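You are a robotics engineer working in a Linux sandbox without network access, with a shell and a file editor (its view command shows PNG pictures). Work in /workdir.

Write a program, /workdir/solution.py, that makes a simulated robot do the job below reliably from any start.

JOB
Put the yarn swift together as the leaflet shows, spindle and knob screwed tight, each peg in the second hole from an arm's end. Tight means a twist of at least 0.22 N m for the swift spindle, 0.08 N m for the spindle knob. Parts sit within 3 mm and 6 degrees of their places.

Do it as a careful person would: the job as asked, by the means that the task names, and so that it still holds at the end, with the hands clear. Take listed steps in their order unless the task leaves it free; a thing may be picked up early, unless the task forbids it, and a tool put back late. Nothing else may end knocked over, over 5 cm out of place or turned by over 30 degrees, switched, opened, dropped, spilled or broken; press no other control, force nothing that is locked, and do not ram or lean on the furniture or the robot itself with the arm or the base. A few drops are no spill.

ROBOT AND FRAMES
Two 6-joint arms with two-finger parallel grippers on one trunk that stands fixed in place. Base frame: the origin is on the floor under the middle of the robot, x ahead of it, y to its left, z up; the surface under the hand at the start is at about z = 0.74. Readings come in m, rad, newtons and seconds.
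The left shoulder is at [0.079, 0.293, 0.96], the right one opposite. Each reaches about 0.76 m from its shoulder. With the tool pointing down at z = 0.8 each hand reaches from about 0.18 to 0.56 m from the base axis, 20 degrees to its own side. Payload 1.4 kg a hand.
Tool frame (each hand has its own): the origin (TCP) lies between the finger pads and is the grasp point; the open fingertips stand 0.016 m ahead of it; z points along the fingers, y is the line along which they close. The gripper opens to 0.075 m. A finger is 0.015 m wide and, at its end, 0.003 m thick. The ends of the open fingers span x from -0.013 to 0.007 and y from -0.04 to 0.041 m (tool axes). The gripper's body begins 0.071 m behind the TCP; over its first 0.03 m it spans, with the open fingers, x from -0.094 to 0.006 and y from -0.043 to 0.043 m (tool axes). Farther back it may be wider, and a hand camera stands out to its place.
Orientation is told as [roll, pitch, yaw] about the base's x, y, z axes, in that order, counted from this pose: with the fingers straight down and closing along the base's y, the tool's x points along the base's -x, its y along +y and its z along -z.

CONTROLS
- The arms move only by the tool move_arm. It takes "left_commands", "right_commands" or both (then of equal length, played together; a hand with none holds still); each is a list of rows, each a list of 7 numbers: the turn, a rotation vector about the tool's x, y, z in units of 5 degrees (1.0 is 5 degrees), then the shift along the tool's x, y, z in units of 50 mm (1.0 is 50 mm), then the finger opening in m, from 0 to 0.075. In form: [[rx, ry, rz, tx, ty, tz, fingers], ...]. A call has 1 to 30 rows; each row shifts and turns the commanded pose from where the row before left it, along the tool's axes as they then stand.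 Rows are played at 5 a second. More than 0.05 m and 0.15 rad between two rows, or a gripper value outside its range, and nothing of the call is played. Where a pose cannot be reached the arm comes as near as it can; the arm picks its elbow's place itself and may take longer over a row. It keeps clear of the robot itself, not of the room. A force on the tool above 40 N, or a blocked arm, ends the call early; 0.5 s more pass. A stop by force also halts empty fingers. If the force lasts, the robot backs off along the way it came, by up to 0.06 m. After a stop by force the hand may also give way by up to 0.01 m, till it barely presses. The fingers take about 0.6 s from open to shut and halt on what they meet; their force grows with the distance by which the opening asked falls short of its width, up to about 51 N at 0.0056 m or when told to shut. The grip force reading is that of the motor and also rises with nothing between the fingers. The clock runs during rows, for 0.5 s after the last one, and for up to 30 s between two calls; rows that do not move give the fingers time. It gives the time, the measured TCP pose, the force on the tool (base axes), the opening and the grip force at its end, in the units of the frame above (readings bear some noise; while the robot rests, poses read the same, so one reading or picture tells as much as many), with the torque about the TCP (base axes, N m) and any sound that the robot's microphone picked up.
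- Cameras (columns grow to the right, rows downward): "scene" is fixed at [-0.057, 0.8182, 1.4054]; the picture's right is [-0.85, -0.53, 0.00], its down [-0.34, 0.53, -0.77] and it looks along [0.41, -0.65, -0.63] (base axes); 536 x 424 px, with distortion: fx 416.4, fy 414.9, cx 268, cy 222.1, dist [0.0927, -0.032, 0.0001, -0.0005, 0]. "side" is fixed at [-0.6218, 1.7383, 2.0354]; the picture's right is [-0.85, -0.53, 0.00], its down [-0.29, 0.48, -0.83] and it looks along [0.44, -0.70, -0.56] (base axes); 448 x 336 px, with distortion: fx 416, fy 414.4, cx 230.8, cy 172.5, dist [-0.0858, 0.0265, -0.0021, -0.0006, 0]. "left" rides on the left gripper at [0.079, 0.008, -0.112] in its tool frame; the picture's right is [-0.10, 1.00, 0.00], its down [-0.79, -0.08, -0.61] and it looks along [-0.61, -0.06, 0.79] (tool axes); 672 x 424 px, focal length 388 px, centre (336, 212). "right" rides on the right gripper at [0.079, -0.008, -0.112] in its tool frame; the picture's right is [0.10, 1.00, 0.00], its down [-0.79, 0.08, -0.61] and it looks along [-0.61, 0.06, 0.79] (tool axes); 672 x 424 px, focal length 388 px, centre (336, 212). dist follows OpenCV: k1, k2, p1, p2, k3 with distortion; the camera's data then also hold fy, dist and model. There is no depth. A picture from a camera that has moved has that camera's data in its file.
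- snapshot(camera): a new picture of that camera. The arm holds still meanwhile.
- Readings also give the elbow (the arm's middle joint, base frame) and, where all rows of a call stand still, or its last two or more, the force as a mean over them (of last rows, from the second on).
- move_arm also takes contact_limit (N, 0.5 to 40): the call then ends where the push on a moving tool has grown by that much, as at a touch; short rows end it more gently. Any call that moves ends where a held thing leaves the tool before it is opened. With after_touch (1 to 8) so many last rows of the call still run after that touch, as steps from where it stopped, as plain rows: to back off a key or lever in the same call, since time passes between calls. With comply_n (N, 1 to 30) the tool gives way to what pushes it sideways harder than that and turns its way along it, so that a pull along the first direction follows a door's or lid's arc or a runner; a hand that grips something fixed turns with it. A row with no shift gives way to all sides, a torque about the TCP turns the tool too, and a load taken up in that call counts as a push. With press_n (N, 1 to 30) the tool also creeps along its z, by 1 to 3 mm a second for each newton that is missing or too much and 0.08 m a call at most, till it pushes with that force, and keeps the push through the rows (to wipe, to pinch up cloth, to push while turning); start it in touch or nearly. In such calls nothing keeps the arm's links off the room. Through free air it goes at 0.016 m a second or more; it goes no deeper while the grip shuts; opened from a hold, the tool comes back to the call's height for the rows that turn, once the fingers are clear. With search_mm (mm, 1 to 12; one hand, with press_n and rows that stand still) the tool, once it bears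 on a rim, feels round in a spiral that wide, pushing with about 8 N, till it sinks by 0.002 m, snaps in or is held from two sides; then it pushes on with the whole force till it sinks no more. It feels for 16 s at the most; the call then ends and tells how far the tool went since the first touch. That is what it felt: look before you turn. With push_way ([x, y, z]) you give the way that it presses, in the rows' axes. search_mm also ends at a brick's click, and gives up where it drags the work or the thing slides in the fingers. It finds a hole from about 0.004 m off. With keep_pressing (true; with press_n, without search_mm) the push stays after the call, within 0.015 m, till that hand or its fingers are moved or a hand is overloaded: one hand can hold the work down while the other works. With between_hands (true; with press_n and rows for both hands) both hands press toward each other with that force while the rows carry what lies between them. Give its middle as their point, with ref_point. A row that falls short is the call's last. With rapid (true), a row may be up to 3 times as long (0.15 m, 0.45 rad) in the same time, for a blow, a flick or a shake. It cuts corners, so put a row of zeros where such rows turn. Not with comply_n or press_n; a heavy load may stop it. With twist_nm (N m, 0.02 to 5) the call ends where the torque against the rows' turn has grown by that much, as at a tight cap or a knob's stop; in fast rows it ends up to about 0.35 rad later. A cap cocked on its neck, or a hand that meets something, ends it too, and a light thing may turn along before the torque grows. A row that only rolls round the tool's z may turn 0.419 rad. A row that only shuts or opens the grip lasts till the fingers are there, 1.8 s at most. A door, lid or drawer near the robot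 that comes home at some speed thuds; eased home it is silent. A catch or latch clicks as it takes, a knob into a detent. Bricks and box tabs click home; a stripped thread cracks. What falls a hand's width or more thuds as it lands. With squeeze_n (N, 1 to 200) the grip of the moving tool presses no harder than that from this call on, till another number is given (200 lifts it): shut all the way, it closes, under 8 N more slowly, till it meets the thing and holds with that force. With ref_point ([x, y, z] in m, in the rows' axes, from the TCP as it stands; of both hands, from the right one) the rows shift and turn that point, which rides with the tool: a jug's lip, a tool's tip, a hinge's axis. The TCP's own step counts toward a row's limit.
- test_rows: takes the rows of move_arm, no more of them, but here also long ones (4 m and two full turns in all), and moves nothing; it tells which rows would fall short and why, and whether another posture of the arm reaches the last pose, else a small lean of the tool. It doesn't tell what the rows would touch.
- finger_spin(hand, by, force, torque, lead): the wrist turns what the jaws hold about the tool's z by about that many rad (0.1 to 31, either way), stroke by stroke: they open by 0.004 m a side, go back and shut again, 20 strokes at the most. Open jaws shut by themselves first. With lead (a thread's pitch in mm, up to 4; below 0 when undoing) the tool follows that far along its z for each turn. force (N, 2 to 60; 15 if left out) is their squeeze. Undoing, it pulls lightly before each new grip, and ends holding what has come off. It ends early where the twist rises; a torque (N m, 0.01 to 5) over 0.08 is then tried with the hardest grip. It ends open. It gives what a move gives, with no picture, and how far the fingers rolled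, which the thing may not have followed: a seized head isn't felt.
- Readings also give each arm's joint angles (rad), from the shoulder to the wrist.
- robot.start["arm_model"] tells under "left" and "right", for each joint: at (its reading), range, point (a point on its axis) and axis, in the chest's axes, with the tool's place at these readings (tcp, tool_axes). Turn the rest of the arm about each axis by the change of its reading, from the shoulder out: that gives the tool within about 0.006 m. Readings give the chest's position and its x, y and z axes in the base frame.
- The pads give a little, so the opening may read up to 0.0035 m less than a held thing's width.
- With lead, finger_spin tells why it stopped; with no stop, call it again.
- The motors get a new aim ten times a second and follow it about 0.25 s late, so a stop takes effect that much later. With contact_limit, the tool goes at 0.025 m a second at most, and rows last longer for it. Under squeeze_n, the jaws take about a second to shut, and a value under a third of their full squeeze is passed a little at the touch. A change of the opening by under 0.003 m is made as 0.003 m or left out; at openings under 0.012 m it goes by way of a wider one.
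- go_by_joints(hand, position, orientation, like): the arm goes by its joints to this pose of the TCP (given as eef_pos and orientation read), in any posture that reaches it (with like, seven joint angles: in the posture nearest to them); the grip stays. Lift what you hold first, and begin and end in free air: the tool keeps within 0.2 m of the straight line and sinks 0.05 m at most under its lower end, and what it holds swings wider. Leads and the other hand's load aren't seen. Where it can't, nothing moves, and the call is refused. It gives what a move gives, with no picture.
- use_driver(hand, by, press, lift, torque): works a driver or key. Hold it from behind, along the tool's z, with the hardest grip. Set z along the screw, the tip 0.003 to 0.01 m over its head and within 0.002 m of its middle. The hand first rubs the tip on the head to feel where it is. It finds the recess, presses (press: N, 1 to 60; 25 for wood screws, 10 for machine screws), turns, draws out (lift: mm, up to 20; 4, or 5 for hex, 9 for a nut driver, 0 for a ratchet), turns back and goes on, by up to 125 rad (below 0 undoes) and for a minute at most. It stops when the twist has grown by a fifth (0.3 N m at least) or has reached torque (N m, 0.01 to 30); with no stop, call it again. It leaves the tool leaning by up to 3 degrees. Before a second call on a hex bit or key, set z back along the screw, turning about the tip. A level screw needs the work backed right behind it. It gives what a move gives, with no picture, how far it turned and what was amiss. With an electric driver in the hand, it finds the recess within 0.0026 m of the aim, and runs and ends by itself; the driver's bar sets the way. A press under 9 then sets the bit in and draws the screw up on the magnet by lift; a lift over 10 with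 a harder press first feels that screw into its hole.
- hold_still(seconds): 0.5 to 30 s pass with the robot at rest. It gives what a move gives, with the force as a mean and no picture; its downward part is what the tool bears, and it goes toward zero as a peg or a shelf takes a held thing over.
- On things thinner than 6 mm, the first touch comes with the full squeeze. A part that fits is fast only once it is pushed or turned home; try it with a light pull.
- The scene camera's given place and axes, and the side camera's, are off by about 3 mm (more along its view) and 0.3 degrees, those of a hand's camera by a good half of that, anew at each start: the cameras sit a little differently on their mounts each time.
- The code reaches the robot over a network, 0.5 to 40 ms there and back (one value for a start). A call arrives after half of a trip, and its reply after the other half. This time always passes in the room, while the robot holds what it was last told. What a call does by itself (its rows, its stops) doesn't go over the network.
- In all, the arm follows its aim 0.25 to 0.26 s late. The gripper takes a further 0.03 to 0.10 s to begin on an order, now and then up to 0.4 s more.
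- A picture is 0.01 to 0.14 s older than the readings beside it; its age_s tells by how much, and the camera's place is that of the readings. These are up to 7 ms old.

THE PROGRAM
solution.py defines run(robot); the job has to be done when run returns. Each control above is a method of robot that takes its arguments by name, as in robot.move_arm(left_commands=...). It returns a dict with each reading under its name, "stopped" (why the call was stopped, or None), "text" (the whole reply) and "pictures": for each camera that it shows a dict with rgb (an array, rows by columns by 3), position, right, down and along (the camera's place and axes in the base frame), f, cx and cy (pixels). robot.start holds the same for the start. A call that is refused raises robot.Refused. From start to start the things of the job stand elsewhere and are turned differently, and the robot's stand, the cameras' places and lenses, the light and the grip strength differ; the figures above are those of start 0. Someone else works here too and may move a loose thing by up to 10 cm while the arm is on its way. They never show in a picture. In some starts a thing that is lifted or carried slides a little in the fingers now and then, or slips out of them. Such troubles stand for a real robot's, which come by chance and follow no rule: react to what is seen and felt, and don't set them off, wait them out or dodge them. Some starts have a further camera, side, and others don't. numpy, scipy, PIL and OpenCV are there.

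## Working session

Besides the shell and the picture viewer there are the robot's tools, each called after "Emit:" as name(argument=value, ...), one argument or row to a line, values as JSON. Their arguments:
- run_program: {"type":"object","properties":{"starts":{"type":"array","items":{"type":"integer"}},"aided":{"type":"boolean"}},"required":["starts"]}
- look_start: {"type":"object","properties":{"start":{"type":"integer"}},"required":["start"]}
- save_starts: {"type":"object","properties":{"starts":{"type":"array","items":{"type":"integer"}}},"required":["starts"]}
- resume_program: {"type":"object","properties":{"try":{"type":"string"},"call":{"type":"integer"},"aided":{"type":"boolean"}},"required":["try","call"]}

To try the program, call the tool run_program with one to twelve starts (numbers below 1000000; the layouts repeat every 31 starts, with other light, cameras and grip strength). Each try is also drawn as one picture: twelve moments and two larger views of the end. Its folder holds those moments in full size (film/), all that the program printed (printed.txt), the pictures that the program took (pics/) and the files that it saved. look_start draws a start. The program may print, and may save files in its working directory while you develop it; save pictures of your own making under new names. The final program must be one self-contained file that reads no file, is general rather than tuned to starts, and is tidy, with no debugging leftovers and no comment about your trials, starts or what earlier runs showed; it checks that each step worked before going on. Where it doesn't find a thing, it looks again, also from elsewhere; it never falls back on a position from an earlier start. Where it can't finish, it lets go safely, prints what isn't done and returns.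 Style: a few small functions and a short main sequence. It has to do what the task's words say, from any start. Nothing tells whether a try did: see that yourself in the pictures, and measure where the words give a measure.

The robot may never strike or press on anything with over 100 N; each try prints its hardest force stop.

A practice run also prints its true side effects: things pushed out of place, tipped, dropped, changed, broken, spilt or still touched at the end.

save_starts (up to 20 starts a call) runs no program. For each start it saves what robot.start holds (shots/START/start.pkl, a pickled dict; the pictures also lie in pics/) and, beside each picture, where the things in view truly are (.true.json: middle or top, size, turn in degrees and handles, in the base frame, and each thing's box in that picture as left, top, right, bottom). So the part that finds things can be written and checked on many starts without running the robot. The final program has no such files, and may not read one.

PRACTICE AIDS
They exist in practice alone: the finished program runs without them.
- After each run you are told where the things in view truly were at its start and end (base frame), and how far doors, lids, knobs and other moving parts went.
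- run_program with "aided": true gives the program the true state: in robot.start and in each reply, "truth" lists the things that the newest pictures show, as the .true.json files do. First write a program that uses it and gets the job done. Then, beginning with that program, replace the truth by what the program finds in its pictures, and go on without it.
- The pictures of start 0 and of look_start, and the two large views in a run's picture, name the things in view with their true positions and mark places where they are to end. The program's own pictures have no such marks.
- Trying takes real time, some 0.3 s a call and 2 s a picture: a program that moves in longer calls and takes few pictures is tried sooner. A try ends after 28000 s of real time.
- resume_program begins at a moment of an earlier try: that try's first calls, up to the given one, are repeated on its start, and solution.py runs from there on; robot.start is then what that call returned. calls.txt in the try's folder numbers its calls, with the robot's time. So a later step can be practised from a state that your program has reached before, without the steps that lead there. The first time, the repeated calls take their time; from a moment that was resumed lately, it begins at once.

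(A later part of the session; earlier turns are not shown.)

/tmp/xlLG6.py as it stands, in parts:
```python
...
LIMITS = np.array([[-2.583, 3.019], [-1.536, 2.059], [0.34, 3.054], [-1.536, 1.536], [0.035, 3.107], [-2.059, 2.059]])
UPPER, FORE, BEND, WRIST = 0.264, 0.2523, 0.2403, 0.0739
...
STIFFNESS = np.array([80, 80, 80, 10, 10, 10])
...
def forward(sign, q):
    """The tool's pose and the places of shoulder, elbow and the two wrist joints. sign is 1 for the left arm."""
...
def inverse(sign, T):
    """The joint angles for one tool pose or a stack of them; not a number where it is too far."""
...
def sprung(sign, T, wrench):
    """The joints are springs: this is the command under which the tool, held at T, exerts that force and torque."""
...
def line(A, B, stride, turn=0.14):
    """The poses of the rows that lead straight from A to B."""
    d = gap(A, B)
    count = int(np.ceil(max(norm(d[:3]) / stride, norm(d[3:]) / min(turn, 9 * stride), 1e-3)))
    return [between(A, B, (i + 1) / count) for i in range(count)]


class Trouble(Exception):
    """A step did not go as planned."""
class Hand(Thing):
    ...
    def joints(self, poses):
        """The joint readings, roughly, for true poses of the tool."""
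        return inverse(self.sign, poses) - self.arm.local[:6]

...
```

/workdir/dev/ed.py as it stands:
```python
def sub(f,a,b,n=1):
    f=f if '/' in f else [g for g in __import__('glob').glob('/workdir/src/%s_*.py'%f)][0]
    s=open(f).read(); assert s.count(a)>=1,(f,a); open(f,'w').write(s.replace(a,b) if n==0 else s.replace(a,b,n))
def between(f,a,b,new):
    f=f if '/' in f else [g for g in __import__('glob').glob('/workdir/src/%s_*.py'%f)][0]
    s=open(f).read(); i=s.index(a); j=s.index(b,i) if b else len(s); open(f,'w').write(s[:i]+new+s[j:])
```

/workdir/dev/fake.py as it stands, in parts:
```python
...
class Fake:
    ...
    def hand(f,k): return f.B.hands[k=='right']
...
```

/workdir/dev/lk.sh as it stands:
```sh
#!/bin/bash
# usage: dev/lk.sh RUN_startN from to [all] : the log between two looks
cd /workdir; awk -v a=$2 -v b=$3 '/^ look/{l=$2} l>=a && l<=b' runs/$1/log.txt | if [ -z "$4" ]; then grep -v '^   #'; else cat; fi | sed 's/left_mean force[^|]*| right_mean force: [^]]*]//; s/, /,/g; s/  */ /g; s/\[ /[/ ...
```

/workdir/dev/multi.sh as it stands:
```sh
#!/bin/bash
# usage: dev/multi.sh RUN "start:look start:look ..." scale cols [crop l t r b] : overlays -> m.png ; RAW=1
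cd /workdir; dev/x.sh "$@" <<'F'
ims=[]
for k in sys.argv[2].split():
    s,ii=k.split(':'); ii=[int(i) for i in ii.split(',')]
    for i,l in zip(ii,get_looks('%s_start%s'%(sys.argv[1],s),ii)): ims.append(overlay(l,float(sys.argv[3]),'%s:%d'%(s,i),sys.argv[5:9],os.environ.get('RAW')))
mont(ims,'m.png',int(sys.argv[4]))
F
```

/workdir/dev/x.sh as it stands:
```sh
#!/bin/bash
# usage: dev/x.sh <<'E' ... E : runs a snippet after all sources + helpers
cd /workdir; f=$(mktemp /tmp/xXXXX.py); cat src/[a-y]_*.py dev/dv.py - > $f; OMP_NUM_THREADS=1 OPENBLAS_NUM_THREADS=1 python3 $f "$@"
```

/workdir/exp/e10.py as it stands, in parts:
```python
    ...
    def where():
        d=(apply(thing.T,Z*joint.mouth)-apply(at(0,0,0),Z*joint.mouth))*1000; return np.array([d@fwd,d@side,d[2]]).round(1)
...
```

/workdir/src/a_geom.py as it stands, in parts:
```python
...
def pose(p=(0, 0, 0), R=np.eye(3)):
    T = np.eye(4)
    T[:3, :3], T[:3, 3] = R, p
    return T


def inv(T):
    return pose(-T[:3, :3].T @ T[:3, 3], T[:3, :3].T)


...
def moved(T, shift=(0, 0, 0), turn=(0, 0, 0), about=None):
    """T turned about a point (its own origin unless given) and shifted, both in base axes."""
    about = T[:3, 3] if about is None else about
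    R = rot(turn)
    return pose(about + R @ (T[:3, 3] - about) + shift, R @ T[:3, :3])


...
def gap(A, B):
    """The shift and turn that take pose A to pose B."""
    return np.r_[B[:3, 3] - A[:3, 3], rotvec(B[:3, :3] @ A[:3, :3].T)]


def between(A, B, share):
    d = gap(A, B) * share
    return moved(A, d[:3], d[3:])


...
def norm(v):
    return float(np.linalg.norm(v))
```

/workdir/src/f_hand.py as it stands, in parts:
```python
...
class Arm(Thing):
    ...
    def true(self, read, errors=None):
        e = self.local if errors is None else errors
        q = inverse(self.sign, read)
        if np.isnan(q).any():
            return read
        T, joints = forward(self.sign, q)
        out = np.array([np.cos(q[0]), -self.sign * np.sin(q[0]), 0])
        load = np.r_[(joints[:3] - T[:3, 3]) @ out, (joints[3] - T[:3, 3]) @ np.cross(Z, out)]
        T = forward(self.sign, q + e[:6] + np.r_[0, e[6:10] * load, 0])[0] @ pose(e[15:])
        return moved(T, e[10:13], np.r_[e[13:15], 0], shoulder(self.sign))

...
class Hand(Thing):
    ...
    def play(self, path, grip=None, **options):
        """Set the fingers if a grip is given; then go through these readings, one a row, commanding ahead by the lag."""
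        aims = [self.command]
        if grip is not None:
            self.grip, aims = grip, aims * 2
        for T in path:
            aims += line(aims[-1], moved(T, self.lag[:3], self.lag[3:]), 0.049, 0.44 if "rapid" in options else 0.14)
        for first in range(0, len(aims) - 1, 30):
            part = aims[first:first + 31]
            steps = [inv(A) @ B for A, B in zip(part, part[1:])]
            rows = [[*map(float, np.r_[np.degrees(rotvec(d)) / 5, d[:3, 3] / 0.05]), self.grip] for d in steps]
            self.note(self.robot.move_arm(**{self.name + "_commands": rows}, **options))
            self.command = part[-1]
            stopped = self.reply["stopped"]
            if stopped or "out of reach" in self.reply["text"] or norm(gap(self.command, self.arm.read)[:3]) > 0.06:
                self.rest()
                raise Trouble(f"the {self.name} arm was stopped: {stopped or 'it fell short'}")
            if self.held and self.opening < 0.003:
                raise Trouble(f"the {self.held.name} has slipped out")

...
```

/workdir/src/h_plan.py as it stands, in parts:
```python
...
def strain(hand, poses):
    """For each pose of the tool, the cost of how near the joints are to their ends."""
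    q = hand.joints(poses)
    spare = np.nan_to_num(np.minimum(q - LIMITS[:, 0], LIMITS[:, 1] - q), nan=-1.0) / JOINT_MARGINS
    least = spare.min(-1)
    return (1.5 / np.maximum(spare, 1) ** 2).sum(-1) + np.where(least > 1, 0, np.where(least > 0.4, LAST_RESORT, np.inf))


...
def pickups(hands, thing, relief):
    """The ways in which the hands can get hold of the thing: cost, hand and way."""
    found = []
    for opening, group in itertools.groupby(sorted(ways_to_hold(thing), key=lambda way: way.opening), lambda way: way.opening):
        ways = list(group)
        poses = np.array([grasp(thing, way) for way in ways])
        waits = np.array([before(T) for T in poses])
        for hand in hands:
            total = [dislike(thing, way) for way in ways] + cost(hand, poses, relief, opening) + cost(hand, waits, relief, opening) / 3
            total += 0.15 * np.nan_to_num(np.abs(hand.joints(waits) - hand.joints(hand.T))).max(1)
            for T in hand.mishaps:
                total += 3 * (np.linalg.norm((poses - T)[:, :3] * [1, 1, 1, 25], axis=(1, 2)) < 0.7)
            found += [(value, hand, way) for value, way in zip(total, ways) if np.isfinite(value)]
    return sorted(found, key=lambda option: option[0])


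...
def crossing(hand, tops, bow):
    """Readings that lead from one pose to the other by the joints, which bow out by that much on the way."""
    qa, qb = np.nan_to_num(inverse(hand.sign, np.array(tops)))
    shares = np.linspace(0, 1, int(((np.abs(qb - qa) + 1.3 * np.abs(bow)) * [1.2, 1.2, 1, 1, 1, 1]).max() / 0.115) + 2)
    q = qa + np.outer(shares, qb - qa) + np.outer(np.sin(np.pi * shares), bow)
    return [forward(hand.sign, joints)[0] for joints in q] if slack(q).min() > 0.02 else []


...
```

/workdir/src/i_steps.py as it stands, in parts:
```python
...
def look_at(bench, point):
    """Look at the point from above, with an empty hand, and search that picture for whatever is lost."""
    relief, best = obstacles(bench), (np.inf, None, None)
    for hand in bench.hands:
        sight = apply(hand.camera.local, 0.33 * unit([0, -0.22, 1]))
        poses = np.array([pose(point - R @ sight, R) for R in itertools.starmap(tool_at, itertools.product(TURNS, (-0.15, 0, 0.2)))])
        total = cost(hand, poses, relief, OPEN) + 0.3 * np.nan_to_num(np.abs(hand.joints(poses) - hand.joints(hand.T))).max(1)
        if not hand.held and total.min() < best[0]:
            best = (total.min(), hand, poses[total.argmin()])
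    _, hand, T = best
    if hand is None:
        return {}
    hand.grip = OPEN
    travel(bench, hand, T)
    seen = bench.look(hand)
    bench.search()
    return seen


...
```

```bash
cd /workdir && cat src/d_kin.py src/c_belief.py; grep -h "out of reach" runs/02[345]*/log.txt | sed 's/.*out of reach, approached as far as the arm can: //' | cut -c1-150 | sort | uniq -c | sort -rn | head -20
```

```text
# ---------------------------------------------------------------- kinematics

LIMITS = np.array([[-2.583, 3.019], [-1.536, 2.059], [0.34, 3.054], [-1.536, 1.536], [0.035, 3.107], [-2.059, 2.059]])
UPPER, FORE, BEND, WRIST = 0.264, 0.2523, 0.2403, 0.0739
WRIST_TO_TCP = np.array([0.044, 0, 0.1664])
STIFFNESS = np.array([80, 80, 80, 10, 10, 10])


def shoulder(sign):
    return np.array([0.06, 0.3 * sign, 0.96])


def forward(sign, q):
    """The tool's pose and the places of shoulder, elbow and the two wrist joints. sign is 1 for the left arm."""
    out = np.array([np.cos(q[0]), -sign * np.sin(q[0]), 0])

    def leaning(angle):
        return out * np.sin(angle) + Z * np.cos(angle)

    pitch = q[1] + q[2] + q[3]
    joints = shoulder(sign) + np.cumsum([0.02 * out, UPPER * leaning(q[1]), FORE * leaning(q[1] + q[2] - BEND),
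                                         WRIST * leaning(pitch)], axis=0)
    ahead = leaning(pitch - np.pi / 2)
    R = np.column_stack([-ahead, np.cross(Z, out), leaning(pitch)])
    R = rot(ahead * sign * (q[4] - np.pi / 2)) @ R @ rot(-Z * sign * q[5])
    return pose(joints[3] + R @ WRIST_TO_TCP, R), joints


def inverse(sign, T):
    """The joint angles for one tool pose or a stack of them; not a number where it is too far."""
    R = T[..., :3, :3]
    x, y, z = np.moveaxis(T[..., :3, 3] - R @ WRIST_TO_TCP - shoulder(sign), -1, 0)
    turn = np.arctan2(y, x)
    c, s = np.cos(turn), np.sin(turn)
    pitch = np.arctan2(R[..., 0, 2] * c + R[..., 1, 2] * s, R[..., 2, 2]) % (2 * np.pi)
    lean = np.arcsin(np.clip(R[..., 1, 2] * c - R[..., 0, 2] * s, -1, 1))
    ahead = np.stack([-c * np.cos(pitch), -s * np.cos(pitch), np.sin(pitch)], -1)
    roll = np.arctan2((ahead * R[..., 1]).sum(-1), -(ahead * R[..., 0]).sum(-1))
    r, h = np.hypot(x, y) - 0.02 - WRIST * np.sin(pitch), z - WRIST * np.cos(pitch)
    fold = (r * r + h * h - UPPER ** 2 - FORE ** 2) / (2 * UPPER * FORE)
    elbow = np.arccos(np.where(np.abs(fold) > 1, np.nan, fold))
    lift = np.arctan2(r, h) - np.arctan2(FORE * np.sin(elbow), UPPER + FORE * fold)
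    return np.stack([-sign * turn, lift, elbow + BEND, pitch - lift - elbow - BEND, np.pi / 2 + sign * lean, -sign * roll], -1)


def sprung(sign, T, wrench):
    """The joints are springs: this is the command under which the tool, held at T, exerts that force and torque."""
    q = inverse(sign, T)
    if np.isnan(q).any():
        return T
    T = forward(sign, q)[0]
    slopes = np.array([gap(T, forward(sign, q + step)[0]) / 1e-5 for step in 1e-5 * np.eye(6)])
    return forward(sign, q + slopes @ wrench / STIFFNESS)[0]


def slack(q):
    """How far the joints are from their nearest end, in rad."""
    return np.nan_to_num(np.minimum(q - LIMITS[:, 0], LIMITS[:, 1] - q).min(-1), nan=-1.0)


# ---------------------------------------------------------------- where things are believed to be

class Thing:
    """Something with a pose. It stands in the room, or it rides on a carrier: a hand or another part."""

    def __init__(self, name, shape=None, local=np.eye(4), carrier=None):
        self.name, self.shape, self.local, self.carrier = name, shape, local, carrier
        self.slot = None

    @property
    def T(self):
        return self.carrier.T @ self.local if self.carrier else self.local

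    @property
    def p(self):
        return self.T[:3, 3]

    @property
    def chain(self):
        """The thing, its carrier, and so on."""
        return [self] + (self.carrier.chain if self.carrier else [])

    def nudge(self, step):
        self.local = moved(self.local, step[:3], step[3:])

    def own_slope(self):
        return both(self.carrier.T if self.carrier else np.eye(3))


ROOM = Thing("room")


def both(T):
    """T's axes, for a shift and a turn together."""
    return np.kron(np.eye(2), T[:3, :3])


def lever(arm):
    """Carries a small shift and turn over to a point at that arm."""
    return np.block([[np.eye(3), np.cross(arm, np.eye(3))], [np.zeros((3, 3)), np.eye(3)]])


class Belief:
    """One Kalman filter for the errors of the arms, the cameras and the parts."""

    def __init__(self):
        self.P, self.members = np.zeros((0, 0)), []

    def enter(self, thing, spread):
        thing.slot = slice(len(self.P), len(self.P) + len(spread))
        self.P = block_diag(self.P, np.diag(np.square(spread)))
        self.members.append(thing)
        return thing

    def slope(self, thing, other=None):
        """How the thing's pose, as seen from the other, follows the estimated numbers."""
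        H = lever(thing.p - thing.carrier.p) @ self.slope(thing.carrier) if thing.carrier else np.zeros((6, len(self.P)))
        if thing.slot:
            H[:, thing.slot] += thing.own_slope()
        return H - lever(thing.p - other.p) @ self.slope(other) if other else H

    def doubt(self, thing, other):
        G = self.slope(thing, other)
        return G @ self.P @ G.T

    def loosen(self, thing, spread, keep=1.0):
        """Add doubt about the thing's pose on its carrier, keeping that share of what was known."""
        self.P[thing.slot] *= keep
        self.P[:, thing.slot] *= keep
        spread = np.diag(spread) if np.ndim(spread) == 1 else np.asarray(spread)
        self.P[thing.slot, thing.slot] += spread.T @ spread

    def put(self, thing, local, spread, carrier=None):
        thing.local, thing.carrier = local, carrier
        self.loosen(thing, spread, keep=0.0)

    def hand_over(self, thing, carrier):
        """From now on the thing rides on this carrier, or on none."""
        base, F = carrier or ROOM, np.eye(len(self.P))
        F[thing.slot] = both(base.T).T @ self.slope(thing, base)
        self.P = F @ self.P @ F.T
        thing.local, thing.carrier = inv(base.T) @ thing.T, carrier

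    def surprise(self, thing, other, T, information):
        """How unlikely it is that the thing is found at T: the square of that many standard deviations."""
        step = gap(thing.T, T)
        return step @ np.linalg.solve(np.eye(6) + information @ self.doubt(thing, other), information @ step)

    def observe(self, thing, other, T, information):
        """Take in that the thing is at T, as seen from the other."""
        S = self.doubt(thing, other)
        step = S @ np.linalg.solve(np.eye(6) + information @ S, information @ gap(thing.T, T))
        wanted = inv(other.T) @ moved(thing.T, step[:3], step[3:])
        for _ in range(3):
            G = self.slope(thing, other)
            S = G @ self.P @ G.T + 1e-10 * np.eye(6)
            step = self.P @ G.T @ np.linalg.solve(S, gap(thing.T, other.T @ wanted))
            for member in self.members:
                member.nudge(step[member.slot])
        self.P -= self.P @ G.T @ np.linalg.solve(np.eye(6) + information @ S, information) @ G @ self.P
        self.P = (self.P + self.P.T) / 2

    def pin(self, thing, other, local, spread):
        """Take in that the thing has this pose on the other, within a spread along the other's axes."""
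        self.observe(thing, other, other.T @ local, both(other.T) @ np.diag(1 / np.square(spread)) @ both(other.T).T)

     10 row 2 (row 2: the arm is stretched; short by 0.011 m and 0.0 rad)
      4 row 2 (row 2: the arm can't take that pose from this posture; short by 0.011 m and 0.0 rad)
      4 row 1 (row 1: the arm is stretched; short by 0.006 m and 0.0 rad)
      3 row 3 (row 3: the arm would meet the robot's body; short by 0.017 m and 0.0 rad)
      2 row 3 (row 3: the arm would meet the robot's body; short by 0.016 m and 0.0 rad)
      2 row 2 (row 2: the arm would meet the robot's body; short by 0.005 m and 0.0 rad)
      2 row 1 (row 1: the arm would meet the robot's body; short by 0.008 m and 0.017 rad)
      2 row 1 (row 1: the arm is stretched; short by 0.007 m and 0.0 rad)
      1 row 5 (row 5: the arm would meet the robot's body; short by 0.016 m and 0.0 rad)
      1 row 4 (row 4: the arm would meet the robot's body; short by 0.016 m and 0.0 rad)
      1 row 3 (row 3: the arm would meet the robot's body; short by 0.023 m and 0.0 rad)
      1 row 3 (row 3: the arm would meet the robot's body; short by 0.018 m and 0.0 rad)
      1 row 3 (row 3: the arm would meet the robot's body; short by 0.015 m and 0.0 rad)
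      1 row 3 (row 3: the arm would meet the robot's body; short by 0.014 m and 0.0 rad)
      1 row 3 (row 3: the arm would meet the robot's body; short by 0.013 m and 0.0 rad)
      1 row 3 (row 3: the arm would meet the robot's body; short by 0.012 m and 0.0 rad)
      1 row 3 (row 3: joint 6 at its end (1 is at the shoulder); short by 0.004 m and 0.035 rad)
      1 row 2 (row 2: the arm would meet the robot's body; short by 0.021 m and 0.0 rad)
      1 row 2 (row 2: the arm would meet the robot's body; short by 0.006 m and 0.0 rad)
      1 row 2 (row 2: the arm is stretched; short by 0.01 m and 0.0 rad)
```

```bash
cd /workdir && W=190 dev/lk.sh 025_start13 234 248 | grep -v '>> peck\|>> then\|checkpoint'; dev/multi.sh 025 "13:173,237,243,244,245,248" 0.75 3
```

```text
 look 234 left peg Larm Ufoot.
>> home [-9.5 2.9 -0.4] -14.0 -4.5
TROUBLE set_peg the left arm was stopped: it fell short
>> peg 2.3 0
 look 235 left Larm(-2,-0,-0|3.6) Lfoot(-1,2,-0|1.2) Uarm(0,0,-1|1.5) peg Ufoot knob spindle. ring.
 look 236 left Larm Lfoot Uarm(0,-0,0|1.5) peg Ufoot spindle. knob ring.
 look 237 left Uarm(-1,2,0|3.2) Larm(0,-0,-1|1.3) Lfoot Ufoot peg spindle. knob ring. peg.
>> feel [2.4 19.8 0.9]
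 look 238 left Uarm(0,1,0|0.8) Larm(-1,-2,-0|0.8) Lfoot Ufoot peg spindle. knob ring. peg(-1,-0,2|0.7)
 look 239 left Uarm(-0,0,-0|0.8) Larm(-1,-2,0|1.2) Lfoot Ufoot(0,1,0|0.8) peg spindle. knob(0,-1,-0|0.2) ring. peg(-1,1,1|0.4)
 look 240 left Uarm(2,-1,2|1.3) Larm(-1,-1,1|1.4) Lfoot Ufoot(0,1,1|1.0) peg knob(0,-1,0|0.4) spindle. ring. peg
 look 241 left Uarm(2,-2,2|2.2) Larm(-2,-2,1|1.5) Lfoot! Ufoot(-0,2,2|1.0) peg knob(0,-2,0|0.7) spindle. ring. peg. Lfoot!
 look 242 left Uarm(3,-5,3|3.7) Larm(-1,-1,1|1.0) Lfoot! peg Ufoot(0,2,2|1.4) knob(0,-2,0|1.0) spindle. ring. peg. Lfoot!
 look 243 left Uarm! Larm(7,-5,-1|6.0) Lfoot(2,-3,1|4.9) peg(-0,-1,-0|0.7) Ufoot(0,1,3|1.1) knob(0,-5,4|2.3) spindle. ring. peg. Uarm(0,-0,-0|0.9)
 look 244 left Larm! Lfoot! peg Ufoot! spindle. Uarm! ring. Larm! Lfoot! Ufoot! Uarm!
TROUBLE set_peg the lower arm is not where it was
>> peg 1.7 0
 look 245 left Lfoot! Larm! Uarm! Ufoot! peg spindle. ring. knob! peg. Lfoot! Larm! Uarm! Ufoot! knob!
TROUBLE set_peg the lower arm is not where it was
>> peg 1.7 0
 look 246 left Lfoot! Larm! Uarm! Ufoot! peg spindle. ring. knob! peg. Lfoot! Larm! Uarm! Ufoot! knob!
TROUBLE set_peg the lower arm is not where it was
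>> peg 1.7 0
 look 247 left Lfoot! Larm! Uarm! Ufoot! peg spindle. ring. knob! peg. Lfoot! Larm! Uarm! Ufoot! knob!
TROUBLE set_peg the lower arm is not where it was
>> peg 1.7 0
 look 248 left Lfoot! Larm! Uarm! Ufoot! peg spindle. ring. knob! peg. Lfoot! Larm! Uarm! Ufoot! knob!
TROUBLE set_peg the lower arm is not where it was
```

View /workdir/m.png

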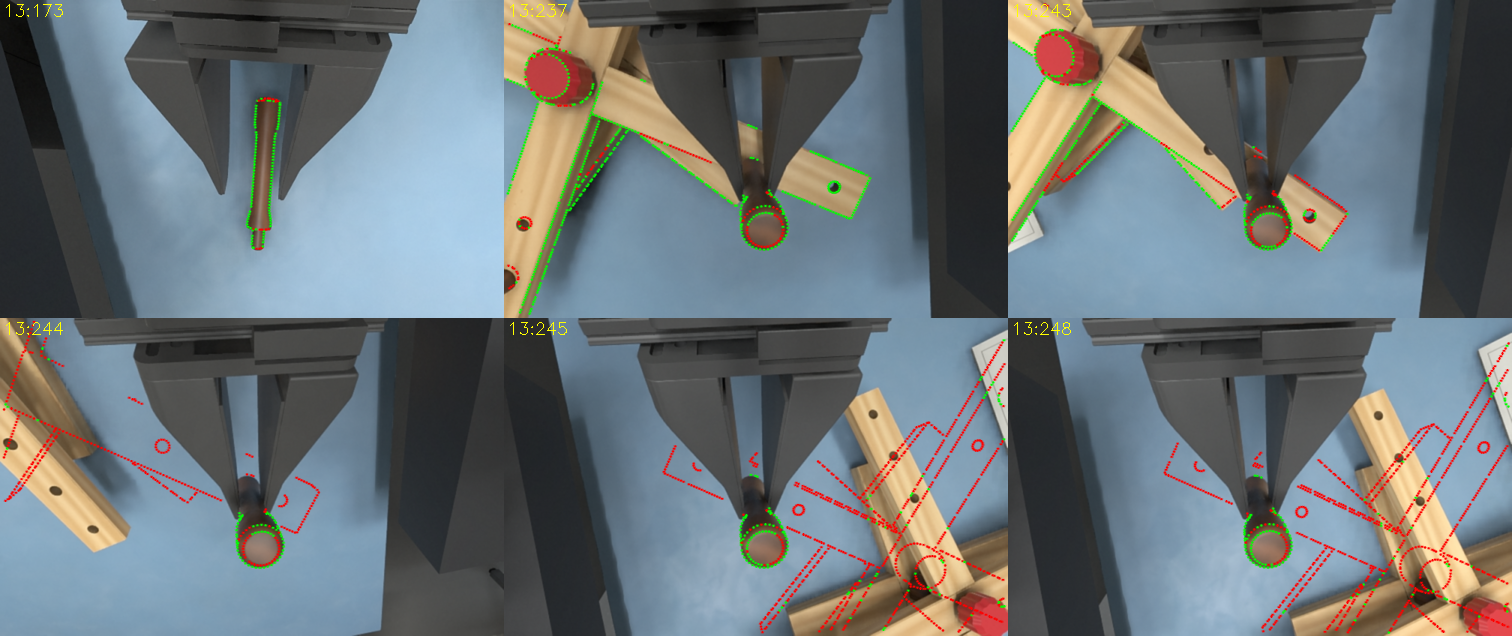

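```bash
cd /workdir && grep -n "nan" src/*.py | cut -c1-170 && PYTHONPATH=dev python3 - <<'E'
from ed import *
# kinematics without NaN
sub('d','"""The joint angles for one tool pose or a stack of them; not a number where it is too far."""','"""The joint angles for one tool pose or a stack of them. For a pose that is too far, the elbow is at its end."""')
sub('d','''    fold = (r * r + h * h - UPPER ** 2 - FORE ** 2) / (2 * UPPER * FORE)
    elbow = np.arccos(np.where(np.abs(fold) > 1, np.nan, fold))
''','''    fold = np.clip((r * r + h * h - UPPER ** 2 - FORE ** 2) / (2 * UPPER * FORE), -1, np.cos(LIMITS[2, 0] - BEND))
    elbow = np.arccos(fold)
''')
between('d','def sprung','','''def sprung(sign, T, wrench):
    """The joints are springs: this is the command under which the tool, held at T, exerts that force and torque."""
    q = inverse(sign, T)
    held = forward(sign, q)[0]
    slopes = np.array([gap(held, forward(sign, q + step)[0]) / 1e-5 for step in 1e-5 * np.eye(6)])
    return forward(sign, q + slopes @ wrench / STIFFNESS)[0] @ inv(held) @ T


def slack(q):
    """How far the joints are from their nearest end, in rad."""
    return np.minimum(q - LIMITS[:, 0], LIMITS[:, 1] - q).min(-1)


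def clamped(sign, T):
    """T, or the pose next to it at which no joint is beyond its end."""
    return forward(sign, np.clip(inverse(sign, T), *LIMITS.T))[0]
''')
sub('f','''        if np.isnan(q).any():
            return read
''','')
sub('f','''        T = forward(self.sign, q + e[:6] + np.r_[0, e[6:10] * load, 0])[0] @ pose(e[15:])
''','''        T = forward(self.sign, q + e[:6] + np.r_[0, e[6:10] * load, 0])[0] @ inv(T) @ read @ pose(e[15:])
''')
sub('f','''            aims += line(aims[-1], moved(T, self.lag[:3], self.lag[3:]), 0.049, 0.44 if "rapid" in options else 0.14)
''','''            aim = clamped(self.sign, moved(T, self.lag[:3], self.lag[3:]))
            if norm(gap(aim, T)[:3]) > 0.025:
                raise Trouble(f"the {self.name} arm does not reach that far")
            aims += line(aims[-1], aim, 0.049, 0.44 if "rapid" in options else 0.14)
''')
sub('h','np.nan_to_num(np.minimum(q - LIMITS[:, 0], LIMITS[:, 1] - q), nan=-1.0)','np.minimum(q - LIMITS[:, 0], LIMITS[:, 1] - q)')
sub('h','np.nan_to_num(np.abs(hand.joints(waits) - hand.joints(hand.T)))','np.abs(hand.joints(waits) - hand.joints(hand.T))')
sub('h','np.nan_to_num(inverse(hand.sign, np.array(tops)))','inverse(hand.sign, np.array(tops))')
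sub('i','np.nan_to_num(np.abs(hand.joints(poses) - hand.joints(hand.T)))','np.abs(hand.joints(poses) - hand.joints(hand.T))')
E
grep -n "nan" src/*.py; cat src/a_geom.py | sed -n 1,95p; python3 - <<'E'
import pickle
st=pickle.load(open('/workdir/shots/0/start.pkl','rb'))
for j in st['arm_model']['left']['joints'] if 'joints' in st['arm_model']['left'] else st['arm_model']['left'].items(): print(j)
E
```

```text
src/d_kin.py:42:    elbow = np.arccos(np.where(np.abs(fold) > 1, np.nan, fold))
src/d_kin.py:50:    if np.isnan(q).any():
src/d_kin.py:59:    return np.nan_to_num(np.minimum(q - LIMITS[:, 0], LIMITS[:, 1] - q).min(-1), nan=-1.0)
src/f_hand.py:20:        if np.isnan(q).any():
src/h_plan.py:40:    spare = np.nan_to_num(np.minimum(q - LIMITS[:, 0], LIMITS[:, 1] - q), nan=-1.0) / JOINT_MARGINS
src/h_plan.py:177:            total += 0.15 * np.nan_to_num(np.abs(hand.joints(waits) - hand.joints(hand.T))).max(1)
src/h_plan.py:223:    qa, qb = np.nan_to_num(inverse(hand.sign, np.array(tops)))
src/i_steps.py:32:        total = cost(hand, poses, relief, OPEN) + 0.3 * np.nan_to_num(np.abs(hand.joints(poses) - hand.joints(hand.T))).max(1)
"""Assembles the yarn swift: feet, spindle, ring, arms, knob and pegs, in the leaflet's order.

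The joints read some degrees off, so every grasp and every fit is aimed by the hand's own camera:
models of the parts are fitted to the edges in its picture, and the hand moves by what they show.
"""
import contextlib
import copy
import functools
import itertools
from typing import NamedTuple

import cv2
import numpy as np
from scipy.linalg import block_diag, eigh
from scipy.spatial import ConvexHull
from scipy.spatial.transform import Rotation

# ---------------------------------------------------------------- poses

X, Y, Z = np.eye(3)
DOWN = np.diag([-1.0, 1.0, -1.0])
TABLE = 0.74
RANDOM = np.random.default_rng(0)


def unit(v):
    v = np.asarray(v, float)
    return v / np.maximum(np.linalg.norm(v, axis=-1, keepdims=True), 1e-12)


def rot(v):
    return cv2.Rodrigues(np.asarray(v, float))[0]


def rotvec(R):
    return Rotation.from_matrix(R[:3, :3]).as_rotvec()


def pose(p=(0, 0, 0), R=np.eye(3)):
    T = np.eye(4)
    T[:3, :3], T[:3, 3] = R, p
    return T


def inv(T):
    return pose(-T[:3, :3].T @ T[:3, 3], T[:3, :3].T)


def apply(T, points):
    return np.asarray(points) @ T[:3, :3].T + T[:3, 3]


def spread_out(poses, points):
    """The points at each of the poses."""
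    return points @ np.swapaxes(poses[:, :3, :3], 1, 2) + poses[:, None, :3, 3]


def moved(T, shift=(0, 0, 0), turn=(0, 0, 0), about=None):
    """T turned about a point (its own origin unless given) and shifted, both in base axes."""
    about = T[:3, 3] if about is None else about
    R = rot(turn)
    return pose(about + R @ (T[:3, 3] - about) + shift, R @ T[:3, :3])


def raised(T, height):
    return pose(T[:3, 3] + Z * height, T[:3, :3])


def gap(A, B):
    """The shift and turn that take pose A to pose B."""
    return np.r_[B[:3, 3] - A[:3, 3], rotvec(B[:3, :3] @ A[:3, :3].T)]


def between(A, B, share):
    d = gap(A, B) * share
    return moved(A, d[:3], d[3:])


def heading(v):
    return np.arctan2(v[1], v[0])


def wrap(angle, period=2 * np.pi):
    return (angle + period / 2) % period - period / 2


def swing(a, b):
    """The shortest turn that takes direction a to direction b."""
    axis = np.cross(a, b)
    return unit(axis) * np.arctan2(np.linalg.norm(axis), np.dot(a, b))


def norm(v):
    return float(np.linalg.norm(v))

('at', [0.34174, 0.32097, 0.0, 1.51669, 1.30202, 1.56504, 0.34069])
('range', [[-2.58309, 3.01942], [-1.53589, 2.05949], [0.0, 0.0], [0.03491, 3.05433], [-1.53589, 1.53589], [0.03491, 3.10669], [-2.05949, 2.05949]])
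('point', [[0.06, 0.3, -0.0409], [0.0788, 0.2933, 0.0], [0.0788, 0.2933, 0.0], [0.1573, 0.2654, 0.2505], [0.3949, 0.1809, 0.2438], [0.4322, 0.1676, 0.1699], [0.395, 0.1806, 0.1345]])
('axis', [[0.0, 0.0, -1.0], [0.3351, 0.9422, 0.0], [0.0, 0.0, 0.0], [0.3351, 0.9422, 0.0], [0.3351, 0.9422, 0.0], [0.9422, -0.3351, 0.002], [0.0001, 0.006, 1.0]])
('slides', [False, False, False, False, False, False, False])
('tcp', [0.351, 0.1799, 0.0035])
('tool_axes', [[-1.0, 0.001, 0.0], [0.001, 1.0, -0.006], [-0.0001, -0.006, -1.0]])
```

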